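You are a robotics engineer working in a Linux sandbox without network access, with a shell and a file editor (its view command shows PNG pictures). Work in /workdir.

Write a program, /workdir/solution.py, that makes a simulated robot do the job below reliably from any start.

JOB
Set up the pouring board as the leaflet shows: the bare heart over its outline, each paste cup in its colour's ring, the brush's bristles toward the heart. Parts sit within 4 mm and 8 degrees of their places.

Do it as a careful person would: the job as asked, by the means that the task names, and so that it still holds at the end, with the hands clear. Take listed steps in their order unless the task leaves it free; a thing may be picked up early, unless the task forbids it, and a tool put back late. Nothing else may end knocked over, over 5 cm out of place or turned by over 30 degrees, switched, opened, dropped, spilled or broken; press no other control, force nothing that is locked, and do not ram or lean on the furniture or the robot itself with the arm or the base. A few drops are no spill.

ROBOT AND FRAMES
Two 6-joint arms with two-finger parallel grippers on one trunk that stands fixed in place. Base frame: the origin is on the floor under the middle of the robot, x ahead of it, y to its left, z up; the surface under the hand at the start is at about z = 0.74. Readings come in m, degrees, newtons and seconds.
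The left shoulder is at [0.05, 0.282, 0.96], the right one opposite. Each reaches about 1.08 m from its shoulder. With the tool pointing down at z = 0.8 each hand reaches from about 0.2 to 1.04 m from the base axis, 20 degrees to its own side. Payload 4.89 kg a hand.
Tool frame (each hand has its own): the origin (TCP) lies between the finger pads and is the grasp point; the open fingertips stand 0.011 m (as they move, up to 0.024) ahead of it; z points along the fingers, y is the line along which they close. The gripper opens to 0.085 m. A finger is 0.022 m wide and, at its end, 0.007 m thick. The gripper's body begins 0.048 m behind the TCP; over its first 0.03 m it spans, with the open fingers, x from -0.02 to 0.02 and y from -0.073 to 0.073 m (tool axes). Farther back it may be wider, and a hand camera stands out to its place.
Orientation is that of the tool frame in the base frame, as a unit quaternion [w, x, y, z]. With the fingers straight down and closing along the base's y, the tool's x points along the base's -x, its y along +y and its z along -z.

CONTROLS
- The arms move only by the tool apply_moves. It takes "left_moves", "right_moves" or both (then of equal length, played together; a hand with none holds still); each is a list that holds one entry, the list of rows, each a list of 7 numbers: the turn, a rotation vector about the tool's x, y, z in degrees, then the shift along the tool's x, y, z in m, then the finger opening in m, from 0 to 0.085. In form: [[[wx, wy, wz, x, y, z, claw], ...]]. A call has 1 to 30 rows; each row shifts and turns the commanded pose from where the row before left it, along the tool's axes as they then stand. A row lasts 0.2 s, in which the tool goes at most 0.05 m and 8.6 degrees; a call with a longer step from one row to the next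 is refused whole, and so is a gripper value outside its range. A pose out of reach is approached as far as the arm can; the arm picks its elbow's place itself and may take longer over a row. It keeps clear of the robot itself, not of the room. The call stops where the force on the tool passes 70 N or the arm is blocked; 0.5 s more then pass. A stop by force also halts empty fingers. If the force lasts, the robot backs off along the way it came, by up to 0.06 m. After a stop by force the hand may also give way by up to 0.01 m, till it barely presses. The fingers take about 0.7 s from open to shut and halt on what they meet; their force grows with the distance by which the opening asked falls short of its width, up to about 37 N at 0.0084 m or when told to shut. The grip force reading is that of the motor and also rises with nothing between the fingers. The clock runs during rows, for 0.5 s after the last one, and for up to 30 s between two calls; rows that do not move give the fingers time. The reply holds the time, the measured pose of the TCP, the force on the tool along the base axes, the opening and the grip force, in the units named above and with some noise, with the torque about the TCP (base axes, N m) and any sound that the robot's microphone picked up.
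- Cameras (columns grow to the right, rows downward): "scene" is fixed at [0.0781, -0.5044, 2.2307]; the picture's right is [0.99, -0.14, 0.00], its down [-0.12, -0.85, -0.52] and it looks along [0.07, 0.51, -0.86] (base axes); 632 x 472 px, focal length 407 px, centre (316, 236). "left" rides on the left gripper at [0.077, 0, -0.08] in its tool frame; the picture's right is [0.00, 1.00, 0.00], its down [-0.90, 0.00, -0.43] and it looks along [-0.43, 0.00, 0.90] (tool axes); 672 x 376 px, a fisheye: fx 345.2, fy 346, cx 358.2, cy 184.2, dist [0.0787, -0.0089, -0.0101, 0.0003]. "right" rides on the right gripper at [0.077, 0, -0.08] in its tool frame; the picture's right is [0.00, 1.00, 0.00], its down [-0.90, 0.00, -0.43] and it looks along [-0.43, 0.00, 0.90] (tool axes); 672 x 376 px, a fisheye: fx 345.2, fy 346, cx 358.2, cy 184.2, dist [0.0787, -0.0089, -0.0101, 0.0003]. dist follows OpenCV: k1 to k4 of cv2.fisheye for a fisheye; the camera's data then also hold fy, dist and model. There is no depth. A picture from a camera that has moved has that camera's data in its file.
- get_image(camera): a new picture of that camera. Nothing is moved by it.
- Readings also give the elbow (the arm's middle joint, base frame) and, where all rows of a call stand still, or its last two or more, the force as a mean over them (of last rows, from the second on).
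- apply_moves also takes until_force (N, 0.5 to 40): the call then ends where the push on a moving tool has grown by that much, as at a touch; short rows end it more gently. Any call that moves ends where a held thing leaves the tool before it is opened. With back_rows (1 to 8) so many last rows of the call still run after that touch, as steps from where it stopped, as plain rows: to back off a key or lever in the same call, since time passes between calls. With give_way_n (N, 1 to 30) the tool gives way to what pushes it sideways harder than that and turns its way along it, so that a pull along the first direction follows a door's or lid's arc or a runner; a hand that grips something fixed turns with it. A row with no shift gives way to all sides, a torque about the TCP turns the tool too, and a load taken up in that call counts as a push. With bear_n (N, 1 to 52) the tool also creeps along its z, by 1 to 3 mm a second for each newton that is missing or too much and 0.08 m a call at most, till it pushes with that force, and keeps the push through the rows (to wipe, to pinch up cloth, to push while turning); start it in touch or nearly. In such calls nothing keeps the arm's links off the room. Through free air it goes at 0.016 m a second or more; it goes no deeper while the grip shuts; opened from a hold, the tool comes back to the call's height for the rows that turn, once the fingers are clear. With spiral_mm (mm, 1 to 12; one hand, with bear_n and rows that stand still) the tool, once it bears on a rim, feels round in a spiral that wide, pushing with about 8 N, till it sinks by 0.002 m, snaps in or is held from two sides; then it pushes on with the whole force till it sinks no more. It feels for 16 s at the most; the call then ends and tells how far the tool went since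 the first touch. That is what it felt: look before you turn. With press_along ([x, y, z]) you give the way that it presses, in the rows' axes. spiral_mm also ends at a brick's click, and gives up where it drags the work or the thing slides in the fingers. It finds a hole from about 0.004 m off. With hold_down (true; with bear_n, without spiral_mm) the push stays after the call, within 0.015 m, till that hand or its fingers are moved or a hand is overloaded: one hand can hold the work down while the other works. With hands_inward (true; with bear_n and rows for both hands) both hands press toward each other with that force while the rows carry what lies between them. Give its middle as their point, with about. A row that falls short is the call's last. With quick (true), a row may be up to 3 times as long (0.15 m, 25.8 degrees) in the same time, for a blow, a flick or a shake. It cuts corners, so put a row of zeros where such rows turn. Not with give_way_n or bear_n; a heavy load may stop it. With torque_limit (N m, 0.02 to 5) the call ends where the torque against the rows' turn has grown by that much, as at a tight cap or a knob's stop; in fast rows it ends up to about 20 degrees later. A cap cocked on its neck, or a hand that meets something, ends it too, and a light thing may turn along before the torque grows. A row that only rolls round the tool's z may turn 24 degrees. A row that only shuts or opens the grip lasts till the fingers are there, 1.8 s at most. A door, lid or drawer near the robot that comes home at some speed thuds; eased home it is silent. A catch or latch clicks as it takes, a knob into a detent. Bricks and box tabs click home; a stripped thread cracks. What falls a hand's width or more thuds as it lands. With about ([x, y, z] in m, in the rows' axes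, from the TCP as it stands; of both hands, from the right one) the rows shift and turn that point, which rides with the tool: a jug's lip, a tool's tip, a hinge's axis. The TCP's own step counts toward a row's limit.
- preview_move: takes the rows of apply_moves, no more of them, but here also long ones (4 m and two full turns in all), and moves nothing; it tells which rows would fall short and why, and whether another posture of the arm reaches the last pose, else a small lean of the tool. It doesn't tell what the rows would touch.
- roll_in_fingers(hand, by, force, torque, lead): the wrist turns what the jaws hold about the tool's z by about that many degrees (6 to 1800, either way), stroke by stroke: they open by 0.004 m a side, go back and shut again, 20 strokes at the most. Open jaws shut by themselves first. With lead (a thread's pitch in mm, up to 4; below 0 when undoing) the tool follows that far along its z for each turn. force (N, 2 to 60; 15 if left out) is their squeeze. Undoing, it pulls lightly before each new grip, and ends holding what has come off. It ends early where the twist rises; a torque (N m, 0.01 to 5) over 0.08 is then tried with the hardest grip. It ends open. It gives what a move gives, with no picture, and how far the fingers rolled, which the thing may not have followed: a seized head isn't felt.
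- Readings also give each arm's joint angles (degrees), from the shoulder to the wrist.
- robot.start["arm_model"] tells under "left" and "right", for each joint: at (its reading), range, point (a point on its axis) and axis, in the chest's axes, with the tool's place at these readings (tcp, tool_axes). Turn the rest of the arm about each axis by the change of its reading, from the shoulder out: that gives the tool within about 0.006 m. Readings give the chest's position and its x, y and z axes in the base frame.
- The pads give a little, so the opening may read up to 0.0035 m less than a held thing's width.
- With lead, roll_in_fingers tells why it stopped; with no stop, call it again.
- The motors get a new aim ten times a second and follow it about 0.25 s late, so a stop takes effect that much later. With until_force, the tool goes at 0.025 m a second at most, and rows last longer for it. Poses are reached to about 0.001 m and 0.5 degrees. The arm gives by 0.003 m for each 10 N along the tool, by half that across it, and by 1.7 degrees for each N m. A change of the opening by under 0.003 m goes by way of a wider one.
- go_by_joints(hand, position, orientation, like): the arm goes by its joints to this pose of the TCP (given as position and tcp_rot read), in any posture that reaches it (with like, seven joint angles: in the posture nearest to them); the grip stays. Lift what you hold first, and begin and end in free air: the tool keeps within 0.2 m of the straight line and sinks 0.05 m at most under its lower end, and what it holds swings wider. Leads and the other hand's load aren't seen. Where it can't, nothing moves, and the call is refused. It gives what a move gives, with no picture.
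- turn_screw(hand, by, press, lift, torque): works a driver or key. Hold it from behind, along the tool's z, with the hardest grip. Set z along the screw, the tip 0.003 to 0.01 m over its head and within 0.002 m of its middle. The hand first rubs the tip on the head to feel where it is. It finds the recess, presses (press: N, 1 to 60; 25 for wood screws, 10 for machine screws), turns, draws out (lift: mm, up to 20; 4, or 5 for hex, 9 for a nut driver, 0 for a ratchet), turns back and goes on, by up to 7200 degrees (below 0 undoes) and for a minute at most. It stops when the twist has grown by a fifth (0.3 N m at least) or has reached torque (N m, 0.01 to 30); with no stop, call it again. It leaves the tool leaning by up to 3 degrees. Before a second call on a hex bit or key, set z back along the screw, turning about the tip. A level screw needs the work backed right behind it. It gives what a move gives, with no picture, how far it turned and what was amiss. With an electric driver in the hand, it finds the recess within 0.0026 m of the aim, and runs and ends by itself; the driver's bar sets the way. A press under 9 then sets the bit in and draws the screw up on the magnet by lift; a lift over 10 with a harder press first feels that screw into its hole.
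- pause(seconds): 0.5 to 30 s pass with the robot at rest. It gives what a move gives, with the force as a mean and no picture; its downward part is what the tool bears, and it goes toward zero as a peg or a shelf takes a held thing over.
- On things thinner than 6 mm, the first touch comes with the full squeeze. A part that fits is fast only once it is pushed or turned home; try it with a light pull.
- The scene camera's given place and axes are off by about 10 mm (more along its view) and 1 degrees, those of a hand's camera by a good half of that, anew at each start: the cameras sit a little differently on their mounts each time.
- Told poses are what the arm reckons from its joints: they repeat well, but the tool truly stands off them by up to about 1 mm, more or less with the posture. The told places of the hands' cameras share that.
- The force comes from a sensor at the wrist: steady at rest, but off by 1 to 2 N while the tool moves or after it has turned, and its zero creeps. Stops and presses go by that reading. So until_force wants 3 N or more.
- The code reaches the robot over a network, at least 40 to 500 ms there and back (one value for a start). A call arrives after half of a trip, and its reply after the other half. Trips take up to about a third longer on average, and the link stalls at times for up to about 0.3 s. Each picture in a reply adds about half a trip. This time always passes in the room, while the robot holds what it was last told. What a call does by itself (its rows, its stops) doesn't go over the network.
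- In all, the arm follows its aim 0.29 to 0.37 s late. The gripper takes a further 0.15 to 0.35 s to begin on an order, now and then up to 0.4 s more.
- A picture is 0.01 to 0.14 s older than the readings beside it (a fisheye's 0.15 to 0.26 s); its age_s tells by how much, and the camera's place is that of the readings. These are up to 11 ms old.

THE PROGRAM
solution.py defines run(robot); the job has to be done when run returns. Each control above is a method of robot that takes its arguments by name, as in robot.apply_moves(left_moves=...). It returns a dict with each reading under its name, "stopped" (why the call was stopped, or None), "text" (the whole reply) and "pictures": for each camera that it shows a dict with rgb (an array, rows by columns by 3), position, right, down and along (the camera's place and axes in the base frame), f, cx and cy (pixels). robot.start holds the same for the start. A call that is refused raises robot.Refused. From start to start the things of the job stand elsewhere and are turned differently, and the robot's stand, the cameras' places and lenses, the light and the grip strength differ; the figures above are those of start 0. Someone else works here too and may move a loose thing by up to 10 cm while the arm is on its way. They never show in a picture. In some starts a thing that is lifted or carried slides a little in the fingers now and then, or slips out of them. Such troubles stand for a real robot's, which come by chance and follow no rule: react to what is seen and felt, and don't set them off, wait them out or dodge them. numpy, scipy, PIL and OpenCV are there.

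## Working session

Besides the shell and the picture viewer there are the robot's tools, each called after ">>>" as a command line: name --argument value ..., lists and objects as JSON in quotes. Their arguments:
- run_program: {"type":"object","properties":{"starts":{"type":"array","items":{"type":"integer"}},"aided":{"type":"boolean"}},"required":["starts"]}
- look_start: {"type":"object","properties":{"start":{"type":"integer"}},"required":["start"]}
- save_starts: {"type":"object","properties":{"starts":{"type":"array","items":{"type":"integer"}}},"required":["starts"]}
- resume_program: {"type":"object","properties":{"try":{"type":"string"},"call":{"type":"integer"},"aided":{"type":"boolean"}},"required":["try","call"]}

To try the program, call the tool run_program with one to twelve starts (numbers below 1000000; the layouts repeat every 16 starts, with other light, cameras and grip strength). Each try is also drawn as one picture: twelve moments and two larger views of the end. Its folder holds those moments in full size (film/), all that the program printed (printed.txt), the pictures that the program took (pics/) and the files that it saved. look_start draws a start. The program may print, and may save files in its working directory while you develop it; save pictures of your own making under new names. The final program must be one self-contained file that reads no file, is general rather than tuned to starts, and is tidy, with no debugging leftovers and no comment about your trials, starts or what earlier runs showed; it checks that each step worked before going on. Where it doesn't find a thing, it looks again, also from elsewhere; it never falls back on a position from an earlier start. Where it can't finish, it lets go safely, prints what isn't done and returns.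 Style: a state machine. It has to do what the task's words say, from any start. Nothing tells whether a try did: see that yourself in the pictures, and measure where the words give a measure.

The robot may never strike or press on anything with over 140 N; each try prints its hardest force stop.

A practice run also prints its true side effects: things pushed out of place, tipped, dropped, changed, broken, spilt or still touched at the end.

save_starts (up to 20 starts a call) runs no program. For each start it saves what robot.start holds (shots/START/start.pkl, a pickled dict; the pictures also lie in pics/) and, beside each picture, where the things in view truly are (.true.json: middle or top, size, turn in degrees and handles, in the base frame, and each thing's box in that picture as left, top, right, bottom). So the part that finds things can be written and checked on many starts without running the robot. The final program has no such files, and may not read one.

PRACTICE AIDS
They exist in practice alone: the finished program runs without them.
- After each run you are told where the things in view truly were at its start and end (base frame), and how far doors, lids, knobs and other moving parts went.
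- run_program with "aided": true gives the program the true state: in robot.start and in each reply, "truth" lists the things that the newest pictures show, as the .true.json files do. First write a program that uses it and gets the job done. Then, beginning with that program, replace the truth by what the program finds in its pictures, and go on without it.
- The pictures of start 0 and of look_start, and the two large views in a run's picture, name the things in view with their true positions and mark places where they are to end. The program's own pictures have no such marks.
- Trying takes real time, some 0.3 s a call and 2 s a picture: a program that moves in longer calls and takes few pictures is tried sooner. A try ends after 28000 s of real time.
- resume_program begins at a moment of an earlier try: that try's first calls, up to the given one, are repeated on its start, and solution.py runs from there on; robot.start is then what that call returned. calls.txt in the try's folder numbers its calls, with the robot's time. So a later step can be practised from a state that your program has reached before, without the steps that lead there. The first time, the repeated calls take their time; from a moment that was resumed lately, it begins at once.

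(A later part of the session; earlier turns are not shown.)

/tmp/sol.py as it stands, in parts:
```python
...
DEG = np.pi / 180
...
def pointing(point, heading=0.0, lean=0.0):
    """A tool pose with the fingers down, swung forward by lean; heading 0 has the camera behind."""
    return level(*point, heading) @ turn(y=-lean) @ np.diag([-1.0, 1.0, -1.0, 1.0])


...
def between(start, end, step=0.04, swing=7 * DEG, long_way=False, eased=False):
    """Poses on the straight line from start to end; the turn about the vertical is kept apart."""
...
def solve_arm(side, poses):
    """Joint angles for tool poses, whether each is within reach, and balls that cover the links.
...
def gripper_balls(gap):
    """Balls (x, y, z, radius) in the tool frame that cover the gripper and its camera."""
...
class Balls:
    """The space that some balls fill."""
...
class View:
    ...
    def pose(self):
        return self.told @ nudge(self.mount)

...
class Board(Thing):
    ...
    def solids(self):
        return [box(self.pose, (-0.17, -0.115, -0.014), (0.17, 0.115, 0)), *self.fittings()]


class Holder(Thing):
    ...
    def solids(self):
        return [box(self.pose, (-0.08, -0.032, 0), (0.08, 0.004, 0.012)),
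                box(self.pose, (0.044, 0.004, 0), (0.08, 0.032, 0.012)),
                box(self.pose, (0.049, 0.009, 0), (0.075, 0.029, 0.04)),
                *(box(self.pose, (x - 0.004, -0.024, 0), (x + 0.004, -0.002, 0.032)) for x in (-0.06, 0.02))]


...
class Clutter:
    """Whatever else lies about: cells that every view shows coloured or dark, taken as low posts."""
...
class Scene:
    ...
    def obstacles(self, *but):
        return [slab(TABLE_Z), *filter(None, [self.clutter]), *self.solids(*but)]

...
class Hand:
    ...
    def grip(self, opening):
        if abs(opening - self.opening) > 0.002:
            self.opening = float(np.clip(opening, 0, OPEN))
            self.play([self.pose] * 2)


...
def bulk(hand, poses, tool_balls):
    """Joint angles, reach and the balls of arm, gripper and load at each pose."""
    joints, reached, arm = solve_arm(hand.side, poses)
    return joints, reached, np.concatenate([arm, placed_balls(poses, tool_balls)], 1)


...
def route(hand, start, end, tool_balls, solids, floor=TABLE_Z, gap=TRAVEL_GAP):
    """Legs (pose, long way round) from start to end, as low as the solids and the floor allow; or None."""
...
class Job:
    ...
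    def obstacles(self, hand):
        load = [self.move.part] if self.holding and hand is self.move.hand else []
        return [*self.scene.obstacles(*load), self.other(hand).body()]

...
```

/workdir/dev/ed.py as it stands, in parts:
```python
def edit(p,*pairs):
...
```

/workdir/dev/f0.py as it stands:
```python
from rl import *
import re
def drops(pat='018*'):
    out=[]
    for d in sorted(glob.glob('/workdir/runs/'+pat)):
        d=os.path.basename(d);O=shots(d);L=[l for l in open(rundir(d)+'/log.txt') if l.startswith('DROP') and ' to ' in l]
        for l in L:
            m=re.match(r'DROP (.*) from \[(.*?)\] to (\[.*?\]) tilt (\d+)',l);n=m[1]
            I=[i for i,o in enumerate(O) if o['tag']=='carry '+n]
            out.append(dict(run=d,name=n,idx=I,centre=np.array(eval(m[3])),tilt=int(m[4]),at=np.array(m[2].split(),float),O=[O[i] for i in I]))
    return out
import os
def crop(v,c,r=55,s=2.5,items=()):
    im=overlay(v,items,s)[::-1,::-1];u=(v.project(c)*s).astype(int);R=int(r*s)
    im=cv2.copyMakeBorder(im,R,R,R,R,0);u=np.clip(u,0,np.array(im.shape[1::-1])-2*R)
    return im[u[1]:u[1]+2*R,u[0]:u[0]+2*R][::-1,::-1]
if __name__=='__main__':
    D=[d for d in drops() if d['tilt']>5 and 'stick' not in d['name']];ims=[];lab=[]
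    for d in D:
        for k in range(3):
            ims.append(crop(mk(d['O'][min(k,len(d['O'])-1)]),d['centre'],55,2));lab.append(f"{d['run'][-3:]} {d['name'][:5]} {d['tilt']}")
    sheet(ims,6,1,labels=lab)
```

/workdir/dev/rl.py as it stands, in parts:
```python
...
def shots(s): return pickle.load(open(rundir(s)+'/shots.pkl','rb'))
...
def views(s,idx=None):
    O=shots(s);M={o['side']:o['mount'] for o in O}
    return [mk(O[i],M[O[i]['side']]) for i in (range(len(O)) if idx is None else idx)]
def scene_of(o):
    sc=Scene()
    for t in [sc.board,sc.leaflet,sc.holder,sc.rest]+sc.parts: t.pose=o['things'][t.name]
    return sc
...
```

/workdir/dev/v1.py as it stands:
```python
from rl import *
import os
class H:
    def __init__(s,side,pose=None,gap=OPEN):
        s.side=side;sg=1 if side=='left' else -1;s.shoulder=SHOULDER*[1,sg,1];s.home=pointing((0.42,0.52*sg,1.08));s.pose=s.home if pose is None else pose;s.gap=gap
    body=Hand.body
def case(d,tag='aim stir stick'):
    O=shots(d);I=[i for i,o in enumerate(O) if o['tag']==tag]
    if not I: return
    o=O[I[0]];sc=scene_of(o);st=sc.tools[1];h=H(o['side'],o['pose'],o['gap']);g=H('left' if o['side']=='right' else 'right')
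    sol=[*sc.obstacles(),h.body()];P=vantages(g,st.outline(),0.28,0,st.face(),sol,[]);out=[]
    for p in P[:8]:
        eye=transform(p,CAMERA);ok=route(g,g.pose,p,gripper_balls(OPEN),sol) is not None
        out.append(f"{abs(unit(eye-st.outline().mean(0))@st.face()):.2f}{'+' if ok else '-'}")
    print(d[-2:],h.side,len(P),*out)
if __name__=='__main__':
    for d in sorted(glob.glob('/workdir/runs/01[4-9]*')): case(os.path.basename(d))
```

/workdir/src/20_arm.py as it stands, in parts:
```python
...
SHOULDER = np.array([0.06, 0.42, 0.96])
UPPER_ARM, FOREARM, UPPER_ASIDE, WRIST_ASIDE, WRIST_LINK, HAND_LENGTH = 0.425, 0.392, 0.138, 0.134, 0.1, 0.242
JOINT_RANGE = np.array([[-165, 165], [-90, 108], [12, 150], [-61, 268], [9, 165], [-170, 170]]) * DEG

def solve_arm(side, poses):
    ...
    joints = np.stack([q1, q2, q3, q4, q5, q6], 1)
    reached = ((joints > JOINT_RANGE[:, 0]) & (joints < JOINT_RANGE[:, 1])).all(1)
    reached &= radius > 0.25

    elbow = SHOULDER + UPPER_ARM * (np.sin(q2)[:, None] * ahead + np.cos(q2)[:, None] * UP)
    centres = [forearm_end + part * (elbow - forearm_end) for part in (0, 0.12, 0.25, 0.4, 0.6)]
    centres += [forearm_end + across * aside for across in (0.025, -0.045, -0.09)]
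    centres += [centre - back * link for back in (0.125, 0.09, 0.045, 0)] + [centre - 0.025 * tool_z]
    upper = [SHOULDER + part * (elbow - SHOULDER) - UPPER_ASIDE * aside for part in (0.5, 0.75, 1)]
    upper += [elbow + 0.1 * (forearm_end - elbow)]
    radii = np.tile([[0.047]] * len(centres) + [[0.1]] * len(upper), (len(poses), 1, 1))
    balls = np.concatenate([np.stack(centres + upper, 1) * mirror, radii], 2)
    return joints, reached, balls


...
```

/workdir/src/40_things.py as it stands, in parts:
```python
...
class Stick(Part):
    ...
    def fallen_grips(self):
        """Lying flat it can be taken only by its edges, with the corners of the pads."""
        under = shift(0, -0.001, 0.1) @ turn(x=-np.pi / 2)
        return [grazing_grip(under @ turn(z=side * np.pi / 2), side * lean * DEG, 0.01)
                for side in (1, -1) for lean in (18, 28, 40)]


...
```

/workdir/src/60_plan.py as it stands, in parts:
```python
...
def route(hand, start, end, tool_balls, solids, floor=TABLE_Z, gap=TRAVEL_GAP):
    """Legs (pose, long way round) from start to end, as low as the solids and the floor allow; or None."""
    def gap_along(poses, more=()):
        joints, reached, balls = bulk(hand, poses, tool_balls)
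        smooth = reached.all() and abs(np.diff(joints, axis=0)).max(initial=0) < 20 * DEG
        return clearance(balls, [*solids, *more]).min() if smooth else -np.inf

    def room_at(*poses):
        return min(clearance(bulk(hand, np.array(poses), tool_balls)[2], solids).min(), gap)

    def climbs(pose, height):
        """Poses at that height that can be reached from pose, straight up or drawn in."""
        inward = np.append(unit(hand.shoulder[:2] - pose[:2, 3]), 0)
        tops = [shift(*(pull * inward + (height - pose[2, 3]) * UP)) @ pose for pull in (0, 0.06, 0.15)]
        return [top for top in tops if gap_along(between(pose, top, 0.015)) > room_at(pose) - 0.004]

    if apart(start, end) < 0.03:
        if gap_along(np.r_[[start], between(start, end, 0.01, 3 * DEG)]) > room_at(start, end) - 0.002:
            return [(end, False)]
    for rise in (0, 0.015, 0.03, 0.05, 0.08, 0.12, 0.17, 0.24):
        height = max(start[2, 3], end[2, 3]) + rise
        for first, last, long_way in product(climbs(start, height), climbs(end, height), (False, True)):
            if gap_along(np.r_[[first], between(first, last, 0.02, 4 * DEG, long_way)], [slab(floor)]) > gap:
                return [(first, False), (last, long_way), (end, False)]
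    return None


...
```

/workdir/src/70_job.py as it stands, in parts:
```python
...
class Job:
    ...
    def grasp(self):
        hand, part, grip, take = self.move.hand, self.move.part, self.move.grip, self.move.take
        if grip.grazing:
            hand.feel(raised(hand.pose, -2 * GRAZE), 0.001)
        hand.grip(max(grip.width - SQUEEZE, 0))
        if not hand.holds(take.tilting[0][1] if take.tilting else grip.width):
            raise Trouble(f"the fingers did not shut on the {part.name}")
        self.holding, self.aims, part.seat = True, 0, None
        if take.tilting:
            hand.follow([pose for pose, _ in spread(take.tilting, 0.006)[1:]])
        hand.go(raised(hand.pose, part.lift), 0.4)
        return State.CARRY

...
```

```bash
cd /workdir; cat src/45_scene.py; cat dev/build.py dev/spy.py dev/drop2.py; ls dev
```

```text
# ---------------------------------------------------------------------------------------------
# What is known of the table
# ---------------------------------------------------------------------------------------------

class Clutter:
    """Whatever else lies about: cells that every view shows coloured or dark, taken as low posts."""
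    CORNER, CELL, SHAPE, TOP = np.array([0.1, -0.8]), 0.008, (150, 220), TABLE_Z + 0.026
    centre, extent = np.zeros(3), np.inf

    def __init__(self, views, solids):
        cells = np.moveaxis(np.indices(self.SHAPE), 0, -1) * self.CELL + self.CORNER
        places = np.dstack([cells, np.full(self.SHAPE, TABLE_Z + 0.008)])
        seen, plain = np.zeros((2, *self.SHAPE), bool)
        for view in views:
            pixels = view.project(places)
            light, *tints = np.moveaxis(view.sample(view.channels, pixels), -1, 0)
            seen |= view.shows(pixels)
            plain |= view.shows(pixels) & (np.hypot(*tints) < 0.15) & (light > 0.35)
        known = clearance(point_balls(places.reshape(-1, 3)), solids) < 0.03
        taken = (seen & ~plain & ~known.reshape(self.SHAPE)).astype(np.uint8)
        taken = cv2.morphologyEx(taken, cv2.MORPH_OPEN, np.ones((2, 2), np.uint8))
        self.room = (cv2.distanceTransform(1 - taken, cv2.DIST_L2, 5) - 1.5) * self.CELL
        self.bare = cells[plain & (self.room > 0.05)]

    def distance(self, points):
        cells = np.clip((points[:, :2] - self.CORNER) / self.CELL + 0.5, 0, np.array(self.SHAPE) - 1)
        return np.hypot(np.maximum(self.room[tuple(cells.astype(int).T)], 0),
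                        np.maximum(points[:, 2] - self.TOP, 0))


class Scene:
    """The things of the job; parts are listed in the leaflet's order."""

    def __init__(self):
        self.board, self.leaflet = Board("board"), Leaflet("leaflet")
        self.holder, self.rest = Holder("brush holder"), Rest("heart's rest")
        self.risers = [Riser(f"riser cup {number}") for number in (1, 2, 3, 4)]
        self.heart = Heart("heart", [self.rest, *self.risers])
        self.cups = [PasteCup(colour) for colour in ("silver", "gold", "red")]
        self.dropper, self.tools = Dropper("dropper"), [Brush("brush"), Stick("stir stick")]
        self.parts = [*self.risers, self.heart, *self.cups, self.dropper, *self.tools]
        self.clutter = None

    @property
    def mapped(self):
        return self.clutter is not None

    def solids(self, *but):
        """The solids of the things whose places are known, but for those named."""
        things = [self.board, self.leaflet, self.holder, self.rest, *self.parts]
        return [solid for thing in things if thing.pose is not None and thing not in but
                for solid in thing.solids()]

    def obstacles(self, *but):
        return [slab(TABLE_Z), *filter(None, [self.clutter]), *self.solids(*but)]

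    def missing(self):
        """The things to look for, the plainest to see first."""
        things = [self.heart, self.holder, *self.cups[::-1], self.dropper, *self.risers, *self.tools]
        return [thing for thing in things if thing.pose is None]

    def forget(self, part):
        """Take a part as lost; if it was in the holder, that may have been moved with all on it."""
        on_holder = [tool for tool in self.tools if tool.pose is not None and self.holder.pose is not None
                     and apart(tool.pose, self.holder.pose @ tool.IN_HOLDER) < 0.005]
        for thing in [self.holder, *on_holder] if part in on_holder else [part]:
            thing.pose = None
        part.seat = None

    def berths(self, thing):
        """The free places made for a part, where it is looked for first."""
        berths = [self.board.pose @ seat for seat in thing.seats] if thing in self.parts and self.mapped else []
        if thing in self.tools and self.holder.pose is not None:
            berths.append(self.holder.pose @ thing.IN_HOLDER)
        return [berth for berth in berths if thing.has_room(berth, self.solids(thing, self.board, self.holder))]

    def locate(self, thing, views, least_seen=0.3):
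        """Give the thing the pose that the views agree on best; of several views, two must see it."""
        solids, best, found = self.solids(thing), 0.1, None
        sights = [track([view], thing, berth, solids=solids) for berth, view in product(self.berths(thing), views)]
        for on_board in (False, True) if self.mapped else (False,):
            for resting in thing.restings(on_board):
                sights += [sight for sight in discover(views, thing, resting, solids)
                           if self.board.carries(sight.pose) == on_board and thing.has_room(sight.pose, solids)]
        for guess in [sight.pose for sight in sights if sight.sure]:
            agreed = [view for view in views if view.sees(transform(guess, thing.mark[0]))
                      and track([view], thing, guess, 0.006, 2 * DEG, solids).sure]
            if len(agreed) >= min(2, len(views)):
                joint = fit(agreed, thing, guess, shift(*guess[:3, 3]), thing.slack(guess)[1], solids)
                score = (joint.support - 0.45) * len(agreed)
                if joint.seen > least_seen and score > best:
                    best, thing.pose, found = score, joint.pose, (agreed, joint)
        if found and self.mapped and thing.tumbles and found[1].support < 0.8:
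            self.confirm(thing, found[0][-3:], thing.pose, found[1].support)

    def leads(self, part, views):
        """The poses at which the views show something like the part after a fall, the likeliest first."""
        contrast, solids = (*part.mark[2][:3], 2.5), self.solids(part)
        known = self.solids(part, self.board) + self.board.fittings()
        places, sights = [], []
        for place in spots(views, contrast, TABLE_Z + part.girth + np.arange(4) * 0.014, min(part.mark[1], 0.012)):
            free = room(place, solids) > 0.3 * part.girth and room(place * (1, 1, 0), [self.clutter]) > 0.01
            if free and len(places) < 8 and all(np.linalg.norm(place - other) > part.girth for other in places):
                clear = sorted((view for view in views if view.sees(place, solids)), key=lambda view: view.slant(place))
                if sum(stands_out(view, place, contrast, known) for view in clear) > 1:
                    places.append(place)
                    sights.append(rummage(clear[:3], part, place, solids))
        return [sight.pose for sight in sorted(sights, key=lambda sight: -sight.support)
                if sight.support > 0.4 and part.could_rest(sight.pose, [slab(TABLE_Z), *solids])]

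    def confirm(self, part, views, guess, rival=0.56):
        """Give a fallen part its pose, if the views show it near the guess with more support than a rival."""
        solids = self.solids(part)
        sight = rummage(views, part, (guess @ part.middle)[:3, 3], solids, guess)
        if sight.unanimous and sight.support > rival + 0.04 and part.could_rest(sight.pose, [slab(TABLE_Z), *solids]):
            part.pose = sight.pose

    def complete(self, views):
        """Look for the missing things in the views; return whether all are known now."""
        missing = self.missing()
        for thing in missing if len(views) > 1 else []:
            self.locate(thing, views)
            if thing is self.heart and thing.pose is not None and abs(thing.pose - thing.resting)[2, 3] < 0.002:
                if self.rest.pose is None or apart(self.rest.pose, thing.pose) > 0.03:
                    self.rest.pose = thing.pose @ Rest.UNDER_HEART
        if self.holder in missing and all(tool.pose is None for tool in self.tools if tool in missing):
            self.holder.pose = None
        if not self.mapped and not self.missing():
            self.clutter = Clutter(views, self.solids())
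        return not self.missing()

    def board_in(self, views):
        """The board's pose as the first view has it, so that the arm's and the camera's errors drop out.

        The other views are shifted so as to agree with it.
        """
        board, solids = self.board, self.solids(self.board)
        sights = [fit([view], board, board.pose, board.pose, (0.002, 0.002, 0, 0, 0, 0.003), solids) for view in views]
        poses = [sight.pose if sight.support > 0.55 and sight.seen > 0.08 else board.pose for sight in sights]
        for view, pose in zip(views, poses):
            view.told = poses[0] @ inverse(pose) @ view.told
        return poses[0]

    def judge(self, part, views, seat):
        """Look for a part where it was left, and note whether it sits in that seat; return whether it was seen."""
        board = self.board_in(views)
        sight = track(views, part, part.pose, 0.008, 4 * DEG, self.solids(part))
        if not sight.unanimous and not part.stays(sight, part.pose):
            return False
        part.pose = sight.pose
        part.seat = seat if seat is not None and part.sits(part.pose, board @ seat) else None
        return True

    def next_choices(self):
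        """The (part, seat) pairs open in the first step of the leaflet that is not done, nearest first."""
        waiting = [part for part in self.parts if part.seat is None]
        parts = [part for part in waiting if part.seats is waiting[0].seats]
        pairs = [(part, seat) for part in parts for seat in part.seats
                 if not any(seat is other.seat for other in self.parts)]
        return sorted(pairs, key=lambda pair: apart(pair[0].pose, self.board.pose @ pair[1]))

    def stops(self, part):
        """Poses at which the part can be put down on its way."""
        if part is self.heart:
            poses = [self.rest.pose @ inverse(Rest.UNDER_HEART) @ turn(z=yaw * DEG) for yaw in (0, 25, -25, 50, -50)]
            return [pose for pose in poses if part.has_room(pose, self.solids(part))]
        places = np.pad(self.clutter.bare, ((0, 0), (0, 1)))
        places = places[clearance(point_balls(places + TABLE_Z * UP), self.solids(part), 0.1) > 0.08]
        chosen = []
        while len(places) and len(chosen) < 8:
            chosen.append(places[np.linalg.norm(places[:, :2] - (0.6, -0.05), axis=1).argmin()])
            places = places[np.linalg.norm(places - chosen[-1], axis=1) > 0.07]
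        upright = ([self.holder.pose @ part.IN_HOLDER] if part in self.tools
                   else [shift(*place) @ part.resting for place in chosen])
        return upright + [level(*place, yaw * DEG) @ part.lying for place in chosen[:4] for yaw in range(0, 360, 45)]
import glob,sys,types
def text(extra=(),skip=()):
    t=''.join(open(f).read() for f in sorted(glob.glob('/workdir/src/*.py')) if not any(s in f for s in skip))
    return t+''.join('\n\n'+open(f).read() for f in extra)
def module(extra=(),skip=()):
    m=types.ModuleType('sol');sys.modules['sol']=m;open('/tmp/sol.py','w').write(text(extra,skip));exec(compile(text(extra,skip),'/tmp/sol.py','exec'),m.__dict__);return m
if __name__=='__main__':
    open('/workdir/solution.py','w').write(text(sys.argv[1:]))
import pickle as _pk,time as _t,traceback as _tb
np.set_printoptions(precision=3,suppress=True,linewidth=200)
class _Spy:
    def __init__(s,r): s.r=r;s.Refused=r.Refused;s.start=r.start;s.calls=0;s.t=0;s.truth=None
    def apply_moves(s,**k):
        x=s.r.apply_moves(**k);s.calls+=1;s.t=x['time_s'];s.last=x
        if x['stopped'] and 'until_force' not in k or 'spiral_mm' in k: _log('   STOP',x['stopped'],x['text'][-250:].replace('\n',' | ') if 'spiral_mm' in k else '')
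        if 'sound' in x['text'].lower() or 'thud' in x['text']: _log('   SOUND',[l for l in x['text'].split('\n') if 'sound' in l.lower() or 'thud' in l])
        return x
    def get_image(s,**k):
        x=s.r.get_image(**k);s.calls+=1;s.truth=x.get('truth');s.pic=x['pictures'][k['camera']];return x
_L=None
def _log(*a): print(*a,file=_L,flush=True)
def _mid(p):
    z={Riser:0.02,PasteCup:0.0285,Dropper:0.049,Stick:0.057}.get(type(p),0);return transform(p.pose,(0,0,z))
def _err(p,truth):
    key={'riser':'riser','heart':'plywood','brush':'dabbing','stir':'stir','dropper':'dropper'}.get(p.name.split()[0],p.name)
    c=[t for t in truth or [] if key in t['name'] and 'size' in t]
    if not c or p.pose is None: return ''
    t=min(c,key=lambda t:np.linalg.norm(t['centre']-_mid(p)))
    return f"err {((_mid(p)-t['centre'])*1000).round(1)} tilt {np.degrees(np.arccos(min(1,p.pose[2,2]))):.1f}/{t['tilt']}"+(f" yaw {wrap(yaw_of(p.pose)-t['yaw']*DEG)/DEG:.1f}" if not isinstance(p,Round) else '')
def run(robot):
    global _L,track,track_held
    _L=open('log.txt','w');spy=_Spy(robot);job=Job(spy);shots=[];state=['']
    look=Hand.look
    def spylook(h,*scr):
        v=look(h,*scr);p=dict(spy.pic);p['rgb']=cv2.imencode('.png',p['rgb'])[1];m=job.move
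        shots.append(dict(screens=[s.balls for s in scr],tag=state[0]+' '+(m.part.name if m else ''),side=h.side,pose=h.pose,gap=h.gap,pic=p,truth=spy.truth,call=spy.calls,mount=h.mount.copy(),tool=m and m.hand.pose,things={t.name:t.pose for t in [job.scene.board,job.scene.leaflet,job.scene.holder,job.scene.rest]+job.scene.parts}));return v
    Hand.look=spylook
    seen=[]
    def wrapt(f):
        def g(v,th,guess,*a,**k):
            x=f(v,th,guess,*a,**k)
            if state[0] in('approach','aim','check','inspect'):
                d=inverse(guess)@x.pose;seen.append(f"{x.support:.2f}{f'({x.least:.2f})' if len(v)>1 else ''}/{x.seen:.2f}/{np.linalg.norm(d[:3,3])*1000:.1f}mm/{np.linalg.norm(rotvec(d))/DEG:.1f}")
            return x
        return g
    track=wrapt(track);track_held=wrapt(track_held)
    bi=job.scene.board_in
    def board_in(*a):
        P=bi(*a);seen.append('B'+str(((P-job.scene.board.pose)[:2,3]*1000).round(1)));return P
    job.scene.board_in=board_in
    def wraps(n):
        f=getattr(job,n)
        def g():
            lost=[p for p in job.scene.parts if p.pose is None and job.scene.mapped];state[0]=n;m=job.move;seen.clear();t0=_t.process_time()
            try: r=f()
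            except Exception as e: _log(f'!! {n} c{spy.calls} v{len(shots)}',repr(e),*seen,_err(m.part,spy.truth) if m else '');raise
            m=job.move or m;x=''
            if n=='plan' and job.move: x=f"{m.part.name} {m.hand.side} lean {np.degrees(np.arccos(min(1,-m.take.hover[2,2]))):.0f},{np.degrees(np.arccos(min(1,-m.leave.hover[2,2]))):.0f} cost {m.cost():.1f} {'STOP' if m.seat is None else ''} from {m.part.pose[:3,3]}"
            if n in('approach','aim','check'): x=_err(m.part,spy.truth)
            if n=='check': x+=f" seat {m.part.seat is not None} off {apart(shift(*_mid(m.part)),m.target)*1000:.1f}"
            if n=='grasp': x=f'gap {m.hand.gap}'
            if n=='calibrate': x=f"{len(job.views)} views {[h.mount*1000 for h in job.hands]}"
            if n=='search': x=f"{len(job.views)} views "+' '.join(f'{p.name} at {p.pose[:3,3]} {_err(p,spy.truth)}' for p in lost if p.pose is not None)
            if n!='carry': _log(f"{'' if n in('plan','search','inspect','recover') else '  '}{n} c{spy.calls} v{len(shots)} t{spy.t:.0f} cpu{_t.process_time()-t0:.0f}",x,*seen)
            return r
        setattr(job,n,g)
    for s in State:
        if s is not State.END: wraps(s.name.lower())
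    feel=Hand.feel
    def spyfeel(h,end,*a):
        r=feel(h,end,*a)
        if state[0]=='set_down': seen.append(f"feel {r} {((h.pose-job.move.leave.grasp)[:3,3]*1000).round(1)}")
        return r
    Hand.feel=spyfeel
    try: job.run()
    except Exception: _log(_tb.format_exc());raise
    finally: _pk.dump(shots,open('shots.pkl','wb'))
_rng=np.random.default_rng(int(_t.time()))
_dropped=set();_carry0=Job.carry
def _key(part): return {'riser':'riser','heart':'plywood','brush':'dabbing','stir':'stir','dropper':'dropper'}.get(part.name.split()[0],part.name)
def _carry(self):
    m=self.move;hand,part=m.hand,m.part
    if part in _dropped or part is self.scene.heart or _rng.uniform()>DROP.get(type(part).__name__,0): 
        _dropped.add(part);return _carry0(self)
    _dropped.add(part)
    legs=self.way_to(hand,raised(m.leave.grasp,part.lift))
    hand.go(legs[0][0],0.8)
    P=between(hand.pose,legs[1][0],0.024,4.2*DEG,legs[1][1],eased=True)[:28];n=max(3,int(len(P)*_rng.uniform(0.3,0.8)))
    rows=[]
    for k,(a,b) in enumerate(zip([hand.pose,*P],P[:n+2])):
        c=inverse(a)@b;rows.append([float(v) for v in (*rotvec(c)/DEG,*c[:3,3],hand.opening if k<n-1 else min(OPEN,m.grip.width+0.02))])
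    hand.read(self.robot.apply_moves(**{hand.side+'_moves':[rows]}))
    keep=hand.opening;hand.opening=rows[-1][-1];hand.go(raised(hand.pose,0.03));hand.grip(keep)
    _log('DROP',part.name,'from',(hand.pose@inverse(m.grip.pose))[:3,3])
    return _carry0(self)
Job.carry=_carry
def _skip(f):
    def g(self):
        s=f(self)
        if s is State.FINISH and self.scene.mapped:
            for p in self.scene.parts:
                if p.pose is None: p.pose=shift(z=0.3);p.seat=np.eye(4);_log('SKIP lost',p.name);return State.PLAN
            if self.scene.next_choices(): p=self.scene.next_choices()[0][0];p.seat=np.eye(4);_log('SKIP stuck',p.name);return State.PLAN
        return s
    return g
Job.plan=_skip(Job.plan);Job.search=_skip(Job.search)
_judge=Scene.judge
Scene.judge=lambda s,p,v,seat: True if p.seat is not None and not any(p.seat is x for x in p.seats) else _judge(s,p,v,seat)
DROP=dict(Riser=0.7,PasteCup=0.4,Dropper=0.3,Brush=0.7,Stick=1)
aided1.py
b1.py
brief.sh
build.py
c1.py
cal.pkl
cal2.pkl
collect.py
d1.py
d2.py
d3.py
d4.py
data.py
drop.py
drop2.py
ed.py
explore_base.py
f0.py
f1.py
f10.py
f11.py
f12.py
f13.py
f2.py
f3.py
f4.py
f5.py
f6.py
f7.py
f8.py
f9.py
g1.py
g2.py
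geo0.py
h1.py
h2.py
hx.py
ih.py
ih2.py
k1.py
m1.py
m2.py
m3.py
m4.py
m5.py
mont.py
mosaic.py
ov.py
p1.py
p2.py
pinch.py
plan0.py
probe.py
probe2.py
pv.py
r1.py
r2.py
r3.py
recal.py
rl.py
s1.py
s2.py
s3.py
score.py
sets.py
show.py
spy.py
st.py
st1.py
sv.py
t1.py
t2.py
t3.py
t4.py
t5.py
t6.py
t7.py
t8.py
v1.py
```

```bash
cd /workdir; cp -r src /tmp/src_ctx_start; cat > /tmp/e1.py <<'EOF'
import sys; sys.path.insert(0,'dev')
from ed import edit
edit('20_arm.py',
("JOINT_RANGE = np.array(","TRUNK_GAP = 0.12\nJOINT_RANGE = np.array("),
("""    upper = [SHOULDER + part""","""    reached &= np.linalg.norm(np.stack(centres)[..., :2], axis=-1).min(0) > TRUNK_GAP
    upper = [SHOULDER + part"""))
edit('60_plan.py',
("""    for rise in (0, 0.015, 0.03, 0.05, 0.08, 0.12, 0.17, 0.24):
        height = max(start[2, 3], end[2, 3]) + rise
        for first, last, long_way in product(climbs(start, height), climbs(end, height), (False, True)):
""","""    ends = np.array([start[2, 3], end[2, 3]])
    for heights, rise in product((np.full(2, ends.max()), ends), (0, 0.015, 0.03, 0.05, 0.08, 0.12, 0.17, 0.24)):
        for first, last, long_way in product(*map(climbs, (start, end), heights + rise), (False, True)):
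"""),
('''"""Legs (pose, long way round) from start to end, as low as the solids and the floor allow; or None."""''',
'''"""Legs (pose, long way round) from start to end, or None.

    The middle leg is level if it can be, and as low as the solids and the floor allow.
    """'''))
edit('70_job.py',
("""        if grip.grazing:
""","""        if grip.grazing:
            hand.grip(grip.width + 0.006)
"""))
edit('40_things.py',("for lean in (18, 28, 40)]","for lean in (27, 35, 43)]"))
EOF
python /tmp/e1.py; cat dev/probe2.py; cat dev/f7.py | head -60; ls; ls tries 2>/dev/null | tail
```

```text
np.set_printoptions(precision=3,suppress=True,linewidth=200)
def run(robot):
    print(robot.start['text'][:800])
    h=Hand(robot,'left');print(h.pose,np.degrees(solve_arm('left',h.pose[None])[0]))
    for goal in (shift(-0.08,0.127,0)@h.pose,raised(h.pose,0.1),h.home):
        P=between(h.pose,goal,0.04);rows=[]
        for a,b in zip([h.pose,*P],P[:30]):
            c=inverse(a)@b;rows.append([float(v) for v in (*rotvec(c)/DEG,*c[:3,3],h.opening)])
        print(robot.preview_move(left_moves=[rows])['text'][:400])
# plan chains for fallen parts
from f1 import *
from v1 import H
class FJ(Job):
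    def __init__(s,sc):
        s.scene=sc;s.hands=[H('right'),H('left')];s.tries=Counter();s.holding=False
        for h in s.hands: h.joints=solve_arm(h.side,h.home[None])[0][0]
def lean(P): return np.degrees(np.arccos(np.clip(-P[2,2],-1,1)))
def chain(sc,p):
    j=FJ(sc);out=[]
    seats=[s for s in p.seats if not any(q is not p and q.pose is not None and apart(q.pose,sc.board.pose@s)<0.02 for q in sc.risers if p in sc.risers)] or p.seats
    for n in range(4):
        t=time.process_time();m=None
        for stops,seat in product(range(3),seats):
            m=j.first_move(p,p.pose,seat,stops)
            if m: break
        if not m: out.append(f'NONE {time.process_time()-t:.0f}s');break
        out.append(f"[{stops} {m.hand.side[0]} lean {lean(m.take.grasp):.0f}>{lean(m.leave.grasp):.0f} c{m.cost():.1f} {time.process_time()-t:.0f}s to {m.target[:2,3].round(2)} t{np.degrees(np.arccos(np.clip(m.target[2,2],-1,1))):.0f}]")
        p.pose=m.target
        if m.seat is not None: break
    return out
if __name__=='__main__':
  for k,d in enumerate(cases()):
    if not eval(sys.argv[1]): continue
    V,sc,p=setup(d);p.pose=pickle.load(open(f'/tmp/fallen{k}.pkl','rb'))
    if k==4: p.pose=raised(p.pose,-0.005)
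    print(k,d['name'],d['tilt'],p.pose[:3,3].round(2),*chain(sc,p),flush=True)
dev
pics
runs
shots
solution.py
src
start0
v
```

```bash
cd /workdir; ls runs | tail -12; grep -n -B8 -m3 "fell short" runs/021_start110/log.txt | cut -c1-220; sed -n 262,272p runs/021_start110/calls.txt | cut -c1-200; sed -n 1,60p dev/f1.py
```

```text
019_start107
019_start108
019_start109
020_start109
021_start110
021_start111
021_start112
021_start113
022_start110
023_start110
024_start110
025_start110
53-  check c244 v61 t580 cpu0 err [-0.1  0.1 -0.5] tilt 99.2/99 seat False off 20.6 B[0.1 0.3] 0.75/1.00/2.4mm/0.2
54-plan c244 v61 t580 cpu4 riser cup 3 left lean 39,60 cost 1.9 STOP from [ 0.675 -0.102  0.766]
55-  approach c254 v64 t605 cpu0 err [-0.8 -0.  -0.5] tilt 99.2/99 0.91/1.00/0.7mm/0.4 0.92/1.00/1.4mm/0.8 0.88/1.00/1.1mm/0.9
56-  grasp c256 v64 t608 cpu0 gap 0.0487
57-  aim c261 v65 t620 cpu0 err [-0.7 -0.3  1. ] tilt 0.3/2 B[-0.2 -0.1] 0.94/0.58/1.7mm/0.0
58-  set_down c267 v65 t630 cpu0  feel True [ 0.1 -0.1  1.6]
59-  check c268 v66 t630 cpu0 err [0.1 0.1 0. ] tilt 0.0/0 seat False off 0.1 B[ 0.3 -2.2] 0.89/1.00/0.1mm/0.0
60-plan c268 v66 t630 cpu2 riser cup 3 right lean 0,0 cost 0.2  from [ 0.476 -0.096  0.74 ]
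61:!! approach c269 v66 OutOfReach('the left arm fell short') err [0.1 0.1 0. ] tilt 0.0/0
62-recover c270 v66 t637 cpu0 
63:!! search c271 v66 OutOfReach('the left arm fell short') 
64-recover c271 v66 t638 cpu0 
65:!! search c272 v66 OutOfReach('the left arm fell short') 
262 621.6 s apply_moves
263 622.9 s apply_moves
264 625.1 s apply_moves
265 626.6 s apply_moves
266 628.1 s apply_moves
267 630.0 s apply_moves
268 630.0 s get_image
269 634.7 s apply_moves
270 636.8 s apply_moves
271 637.8 s apply_moves
272 638.7 s apply_moves
from f0 import *
def cases():
    D=drops('018*');O=shots('017_start83')
    D.append(dict(run='017_start83',name='riser cup 2',O=O[28:30],centre=np.array([0.707,0.106,0.76]),tilt=180))
    return D
_cl={}
def setup(d):
    V=[mk(o) for o in d['O']];sc=scene_of(d['O'][0]);p=[p for p in sc.parts if p.name==d['name']][0];p.pose=None
    if d['run'] not in _cl:
        O=shots(d['run']);_cl[d['run']]=Clutter(views(d['run'],range(16)),scene_of(O[16]).solids())
    sc.clutter=_cl[d['run']]
    return V,sc,p
def mid(p,P): return transform(P,(0,0,{Riser:0.02,PasteCup:0.0285,Dropper:0.049,Stick:0.057}.get(type(p),0)))
def desc(p,P,d): return f"e{np.linalg.norm(mid(p,P)-d['centre'])*1000:.0f} t{np.degrees(np.arccos(np.clip(P[2,2],-1,1))):.0f}"
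if __name__=='__main__':
  G=sys.modules['sol'].__dict__;R=G['rummage']
  for k,d in enumerate(cases()):
    if not eval(sys.argv[1]): continue
    V,sc,p=setup(d);t=time.process_time();sol=sc.solids(p);S=[]
    sc.locate(p,V);o='-' if p.pose is None else desc(p,p.pose,d);p.pose=None
    def spy(*a): S.append(R(*a));return S[-1]
    G['rummage']=spy;L=sc.leads(p,V) if 'ord' not in sys.argv else [];S.sort(key=lambda s:-s.support)
    print(k,d['run'][-3:],d['name'],d['tilt'],f'{time.process_time()-t:.0f}s',len(S),'ordinary',o,*[f"[{s.support:.2f} {s.least:.2f} {desc(p,s.pose,d)}{'' if p.could_rest(s.pose,[slab(TABLE_Z),*sol]) else ' X'}]" for s in S[:4]],flush=True)
```

```bash
cd /workdir/dev; cat > f14.py <<'EOF'
from f7 import *
O=shots('021_start110');o=O[65];sc=scene_of(o);sc.clutter=Clutter(views('021_start110',range(16)),scene_of(O[16]).solids())
h=H('left');print(o['side'],o['pose'][:3,3],np.degrees(solve_arm('left',o['pose'][None])[0]),solve_arm('left',o['pose'][None])[1])
t=time.process_time()
L=route(h,o['pose'],pointing((0.42,0.52,1.08)),gripper_balls(0.07),sc.obstacles());print(time.process_time()-t)
a=o['pose']
for p,lw in L:
    P=between(a,p,0.02,4*DEG,lw);b=solve_arm('left',P)[2][:,:13];print(p[:3,3],lw,np.linalg.norm(b[...,:2],axis=-1).min());a=p
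EOF
python f14.py
```

```text
left [ 0.404 -0.115  0.804] [[  63.633   48.45   104.877  173.003  147.784 -112.574]] [ True]
0.020849029999999935
[ 0.404 -0.115  1.08 ] False 0.16092267487155895
[0.42 0.52 1.08] False 0.16246921075538337
[0.42 0.52 1.08] False 0.43474701313021413
```

```bash
cd /workdir; for r in 022 023 024 025; do echo == $r; cut -c1-300 runs/${r}_start110/printed.txt | head -30; done; cd dev; sed -i 's/^t=time.process_time()/import sol; sol.TRUNK_GAP=float(sys.argv[1]);t=time.process_time()/' f14.py; python f14.py 0
```

```text
== 022
[[ 0.484  0.25   0.839  0.404]
 [ 0.129 -0.968  0.214 -0.115]
 [ 0.866  0.004 -0.5    0.804]
 [ 0.     0.     0.     1.   ]] [  63.7   48.5  104.9  173.1  147.9 -112.7] [[  63.666   48.487  104.912  173.223  147.866 -112.774]]
[[  64.   48.  105.  173.  148. -112.]
 [  63.   45.  106.  163.  147. -104.]
 [  60.   37.  108.  143.  144.  -88.]
 [  54.   28.  108.  124.  136.  -72.]
 [  43.   19.  110.  111.  126.  -60.]
 [  29.    8.  114.  103.  116.  -52.]
 [  12.   -3.  117.   99.  107.  -48.]
 [  -6.  -11.  118.   96.  100.  -45.]
 [ -21.  -16.  117.   95.   95.  -42.]
 [ -31.  -19.  116.   95.   92.  -39.]
 [ -36.  -19.  115.   96.   90.  -37.]] True
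every row is in reach
time_s: 636.9
left_position: [0.414, 0.387, 1.0243]
left_tcp_rot: [-0.102, 0.294, 0.95, 0.034]
left_wrist_force: [-0.1, 3.4, 0.2]
left_moment: [-0.21, -0.01, -0.01]
left_finger_gap: 0.0648
left_finger_force: 0.0
left_joint angles: [-10.4, -13.6, 0.0, 118.0, 95.7, 98.9, -44.2]
left_elbow: [-0.0369, 0.395, 1.373]
right_position: [0.4199, -0.5202, 1.0799]
right_tcp_rot: [-0.003, 0.001, 1.0, 0.001]
right_wrist_force: [-2.5, -0.6, -0.6]
right_moment: [0.19, -0.46, -0.01]
right_finger_gap: 0.0624
== 023
{'stopped': None, 'every row is in reach': '', 'pictures': {}}
every row is in reach
[[  64.   46.  105.  171.  148. -113.]
 [  64.   41.  106.  167.  148. -113.]
 [  64.   37.  106.  162.  148. -113.]
 [  64.   33.  105.  157.  148. -113.]
 [  64.   29.  104.  152.  148. -113.]
 [  64.   25.  102.  147.  148. -113.]
 [  64.   22.   99.  141.  148. -113.]]
(-0.1, 0, 0) 5 every row is in reach
(0.05, 0, 0.276) 15 every row is in reach
(0.1, 0, 0.276) 15 every row is in reach
(-0.05, 0.1, 0.1) 8 every row is in reach
== 024
[[ 0.483  0.251  0.839  0.404]
 [ 0.13  -0.968  0.215 -0.115]
 [ 0.866  0.005 -0.5    0.804]
 [ 0.     0.     0.     1.   ]]
12 None time_s: 633.2
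left_position: [0.3223, 0.0106, 1.0808]
left_tcp_rot: [-0.061, 0.859, 0.111, 0.496]
left_wrist_force: [0.1, -0.3, -0.7]
left_moment: [0.03, -0.07, 0.01]
left_finger_gap: 0.0648
left_finger_force: 0.1
left_joint angles: [65.9, 2.5, 0.0, 120.0, 138.8, 148.6, -108.6]
left_elbow: [0.0611, 0.4, 1.3851]
right_position: [0.42, -0.5203, 1.0799]
right_tcp_rot: [-0.003, 0.001, 1.0, 0.001]
right_wrist_force: [-2.3
23 None time_s: 638.5
left_position: [0.3704, 0.2656, 1.0811]
left_tcp_rot: [-0.196, 0.636, 0.726, 0.173]
left_wrist_force: [0.4, 2.0, 0.0]
left_moment: [-0.12, 0.02, -0.01]
left_finger_gap: 0.0648
left_finger_force: 0.1
left_joint angles: [21.9, -10.7, 0.0, 109.5, 83.0, 116.1, -56.9]
left_elbow: [-0.0159, 0.4432, 1.3778]
right_position: [0.42, -0.5203, 1.0799]
right_tcp_rot: [-0.003, 0.001, 1.0, 0.001]
right_wrist_force: [-
23 None time_s: 643.8
left_position: [0.421, 0.5197, 1.0802]
== 025
time_s: 634.7
left_position: [0.3297, -0.0006, 1.0557]
left_tcp_rot: [-0.065, 0.858, 0.111, 0.497]
left_wrist_force: [0.5, -0.2, -1.0]
left_moment: [0.05, -0.09, 0.01]
left_finger_gap: 0.0648
left_finger_force: 0.1
left_joint angles: [65.7, 6.6, 0.0, 120.0, 142.6, 148.8, -108.6]
left_elbow: [0.0741, 0.373, 1.382]
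left hand out of reach, approached as far as the arm can: row 9 (row 9: the arm would meet the robot's body; short by 0.004 m and 0.0 degrees)
right_position: [0.4199, -0.5202, 1.0799]
right_tcp_rot: [-0.003, 0.001, 1.0, 0.001]
right_wrist_force: [-2.0, -0.9, -0.9]
right_moment: [0.22, -0.39, -0.01]
right_finger_gap: 0.0624
right_finger_force: 0.0
right_joint angles: [-36.5, -19.2, 0.0, 114.9, 95.4, 90.1, -36.4]
right_elbow: [-0.0481, -0.331, 1.361]
left joints allow a turn about 
[[ 0.481  0.255  0.839  0.33 ]
 [ 0.126 -0.967  0.222 -0.001]
 [ 0.868 -0.001 -0.497  1.056]
 [ 0.     0.     0.     1.   ]] [[  65.744    6.608  119.969  142.531  148.848 -108.551]]
left hand would fall short: row 1, 2, 3, 4 (row 1: the arm would meet the robot's body; short by 0.038 m and 0.0 degrees; another posture of the arm reaches the last pose)
left hand would fall short: row 1, 2, 3 (row 1: the arm would meet the robot's body; short by 0.032 m and 0.0 degrees; another posture of the arm reaches the last pose)
every row is in reach
left [ 0.404 -0.115  0.804] [[  63.633   48.45   104.877  173.003  147.784 -112.574]] [ True]
0.020267570000000013
[ 0.404 -0.115  1.08 ] False 0.16092267487155895
[0.42 0.52 1.08] False 0.16246921075538337
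[0.42 0.52 1.08] False 0.43474701313021413
```

```bash
cd /workdir/dev; cat >> f14.py <<'EOF'
P=o['pose'].copy();P[:3,3]=(0.33,-0.001,1.056);b=solve_arm('left',P[None]);print(b[1],np.linalg.norm(b[2][0,:13,:2],axis=-1).round(3))
for p in sc.parts: print(p.name,None if p.pose is None else p.pose[:3,3])
for g in (0.062,0.085):
  L=route(h,o['pose'],pointing((0.42,0.52,1.08)),gripper_balls(g),sc.obstacles()+[Balls(bulk(H('right'),pointing((0.42,-0.52,1.08))[None],gripper_balls(0.06))[2][0])]);print([(p[:3,3],l) for p,l in L])
EOF
python f14.py 0.12;python f14.py 0
```

```text
left [ 0.404 -0.115  0.804] [[  63.633   48.45   104.877  173.003  147.784 -112.574]] [ True]
0.01956756000000004
[ 0.404 -0.115  1.08 ] False 0.16092267487155895
[0.42 0.52 1.08] False 0.16246921075538337
[0.42 0.52 1.08] False 0.43474701313021413
[False] [0.228 0.23  0.24  0.258 0.293 0.253 0.183 0.138 0.096 0.095 0.11  0.138 0.121]
riser cup 1 [0.536 0.07  0.754]
riser cup 2 [0.475 0.074 0.754]
riser cup 3 [ 0.476 -0.096  0.74 ]
riser cup 4 [0.553 0.137 0.754]
heart [0.715 0.354 0.775]
silver paste cup [ 0.734 -0.325  0.74 ]
gold paste cup [ 0.47  -0.212  0.74 ]
red paste cup [ 0.577 -0.129  0.74 ]
dropper [ 0.769 -0.204  0.74 ]
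brush [0.473 0.374 0.768]
stir stick [0.509 0.296 0.752]
[(array([ 0.404, -0.115,  0.804]), False), (array([0.42, 0.52, 1.08]), False), (array([0.42, 0.52, 1.08]), False)]
[(array([ 0.404, -0.115,  0.804]), False), (array([0.42, 0.52, 1.08]), False), (array([0.42, 0.52, 1.08]), False)]
left [ 0.404 -0.115  0.804] [[  63.633   48.45   104.877  173.003  147.784 -112.574]] [ True]
0.02347232999999993
[ 0.404 -0.115  1.08 ] False 0.16092267487155895
[0.42 0.52 1.08] False 0.16246921075538337
[0.42 0.52 1.08] False 0.43474701313021413
[ True] [0.228 0.23  0.24  0.258 0.293 0.253 0.183 0.138 0.096 0.095 0.11  0.138 0.121]
riser cup 1 [0.536 0.07  0.754]
riser cup 2 [0.475 0.074 0.754]
riser cup 3 [ 0.476 -0.096  0.74 ]
riser cup 4 [0.553 0.137 0.754]
heart [0.715 0.354 0.775]
silver paste cup [ 0.734 -0.325  0.74 ]
gold paste cup [ 0.47  -0.212  0.74 ]
red paste cup [ 0.577 -0.129  0.74 ]
dropper [ 0.769 -0.204  0.74 ]
brush [0.473 0.374 0.768]
stir stick [0.509 0.296 0.752]
[(array([0.323, 0.012, 1.08 ]), False), (array([0.42, 0.52, 1.08]), False), (array([0.42, 0.52, 1.08]), False)]
[(array([0.323, 0.012, 1.08 ]), False), (array([0.42, 0.52, 1.08]), False), (array([0.42, 0.52, 1.08]), False)]
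```

```bash
cd /workdir; grep -n -A12 "DROP riser" runs/021_start113/log.txt | cut -c1-230 | head -90; cat dev/f11.py
```

```text
7:DROP riser cup 1 from [0.644 0.15  0.815]
8-!! carry c59 v19 Trouble('the riser cup 1 has slipped out of the fingers') err [ 0.1 -0.7  0. ] tilt 0.0/0
9-recover c61 v19 t160 cpu0 
10-search c66 v21 t170 cpu1 2 views riser cup 1 at [0.536 0.137 0.74 ] err [ 0.5 -1.2  0. ] tilt 0.0/0
11-inspect c77 v23 t200 cpu0 
12-plan c77 v23 t200 cpu2 riser cup 1 left lean 0,0 cost 0.2  from [0.536 0.137 0.74 ]
13-  approach c86 v26 t216 cpu0 err [ 0.  -1.5  0. ] tilt 0.0/0 0.86/1.00/0.5mm/0.0 0.87/1.00/0.3mm/0.0 0.90/1.00/0.2mm/0.0
14-  grasp c88 v26 t220 cpu0 gap 0.0456
15-  aim c91 v27 t224 cpu0 err [-0.9 -0.9  0.4] tilt 0.2/2 B[ 0.1 -0.4] 0.91/0.59/1.7mm/0.0
16-  set_down c97 v27 t235 cpu0  feel True [-0.2  0.1  1. ]
17-  check c98 v28 t235 cpu0 err [-0.1 -0.8  0. ] tilt 0.0/0 seat True off 0.3 B[-0.1 -0.3] 0.89/1.00/0.3mm/0.0
18-plan c98 v28 t235 cpu1 riser cup 2 left lean 0,0 cost 0.1  from [ 0.668 -0.107  0.74 ]
19-  approach c107 v31 t251 cpu0 err [-0.  -0.4  0. ] tilt 0.0/0 0.83/1.00/0.6mm/0.0 0.91/1.00/0.1mm/0.0 0.91/1.00/0.3mm/0.0
--
21:DROP riser cup 2 from [0.803 0.123 0.844]
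22-!! carry c113 v31 Trouble('the riser cup 2 has slipped out of the fingers') err [-0.  -0.4  0. ] tilt 0.0/0
23-recover c115 v31 t267 cpu0 
24-SKIP lost riser cup 2
25-search c242 v67 t776 cpu581 21 views riser cup 2 at [0.  0.  0.3] err [-619.  219. -440.] tilt 0.0/0
26-plan c242 v67 t776 cpu1 riser cup 3 right lean 15,15 cost 0.5  from [ 0.861 -0.254  0.74 ]
27-  approach c251 v70 t822 cpu0 err [-1.2 -0.1  0. ] tilt 0.0/0 0.86/1.00/0.2mm/0.0 0.89/1.00/0.5mm/0.0 0.91/1.00/1.0mm/0.0
28-  grasp c253 v70 t826 cpu0 gap 0.0451
29-  aim c257 v71 t835 cpu0 err [-2.5 -1.8  1.4] tilt 0.1/22 B[-0.3  0.3] 0.43/0.62/4.7mm/0.0
30-  set_down c261 v71 t841 cpu0  feel True [ 0.5  0.1 14.4]
31-  aim c262 v72 t841 cpu0 err [-3.1 -1.3  0.7] tilt 0.3/21 B[-0.3  0.4] 0.34/0.71/19.6mm/0.0
32-  set_down c266 v72 t848 cpu0  feel True [ 0.6 -0.1 11.4]
33-  aim c267 v73 t848 cpu0 err [-2.6 -1.7  1.5] tilt 0.2/18 B[0.2 0.3] 0.31/0.62/10.7mm/0.0
--
55:DROP riser cup 4 from [0.697 0.052 0.863]
56-!! carry c339 v87 Trouble('the riser cup 4 has slipped out of the fingers') err [-0.3 -0.3  0. ] tilt 0.0/0
57-recover c341 v87 t974 cpu0 
58-search c358 v93 t1047 cpu149 3 views riser cup 4 at [ 0.673 -0.131  0.782] err [ 0.5 -1.6  1.8] tilt 175.5/180
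59-inspect c366 v95 t1097 cpu1  B[-0.  -0.4] 0.84/1.00/1.5mm/0.0 B[-0.  -0.4] 0.87/1.00/0.7mm/0.0
60-plan c366 v95 t1097 cpu38 riser cup 4 left lean 32,45 cost 0.9 STOP from [ 0.673 -0.131  0.782]
61-  approach c376 v98 t1147 cpu0 err [0.7 0.5 1.8] tilt 175.5/180 0.69/1.00/2.1mm/0.0 0.72/1.00/0.4mm/0.0 0.77/1.00/0.3mm/0.0
62-  grasp c378 v98 t1151 cpu0 gap 0.05
63-  aim c382 v99 t1162 cpu0 err [-0.9 -1.8  2.7] tilt 99.5/103 B[0.5 0.2] 0.66/0.69/1.9mm/0.0
64-  set_down c388 v99 t1172 cpu0  feel True [ 0.1 -0.3  3.7]
65-  check c389 v100 t1172 cpu0 err [-0.7 -0.7 -0.5] tilt 99.2/99 seat False off 19.6 B[0.6 0.1] 0.74/1.00/4.1mm/2.4
66-plan c389 v100 t1172 cpu4 riser cup 4 right lean 51,48 cost 0.7 STOP from [ 0.576 -0.048  0.766]
67-  approach c401 v103 t1205 cpu0 err [-0.8 -0.2 -0.5] tilt 99.2/99 0.80/1.00/0.5mm/0.4 0.75/1.00/0.1mm/0.7 0.73/1.00/0.4mm/0.8
from f1 import *
C=[('019_start106','riser cup 1',range(19,40),(0.597,0.068,0.772)),('019_start106','stir stick',range(179,200),(0.511,0.206,0.745)),('019_start108','brush',range(104,125),(0.503,0.376,0.744)),('019_start107','riser cup 2',range(24,26),(0.701,0.095,0.78))]
def ld(k):
    run,name,idx,c=C[k];O=shots(run);d=dict(run=run,name=name,O=[O[i] for i in idx],centre=np.array(c));return d,*setup(d)
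if __name__=='__main__':
    ims=[]
    for k in range(4):
        d,V,sc,p=ld(k);V=sorted([v for v in V if v.sees(d['centre'])],key=lambda v:v.slant(d['centre']))
        ims+=[crop(V[min(j,len(V)-1)],d['centre'],80,2) for j in range(4)]
    sheet(ims,4,1)
```

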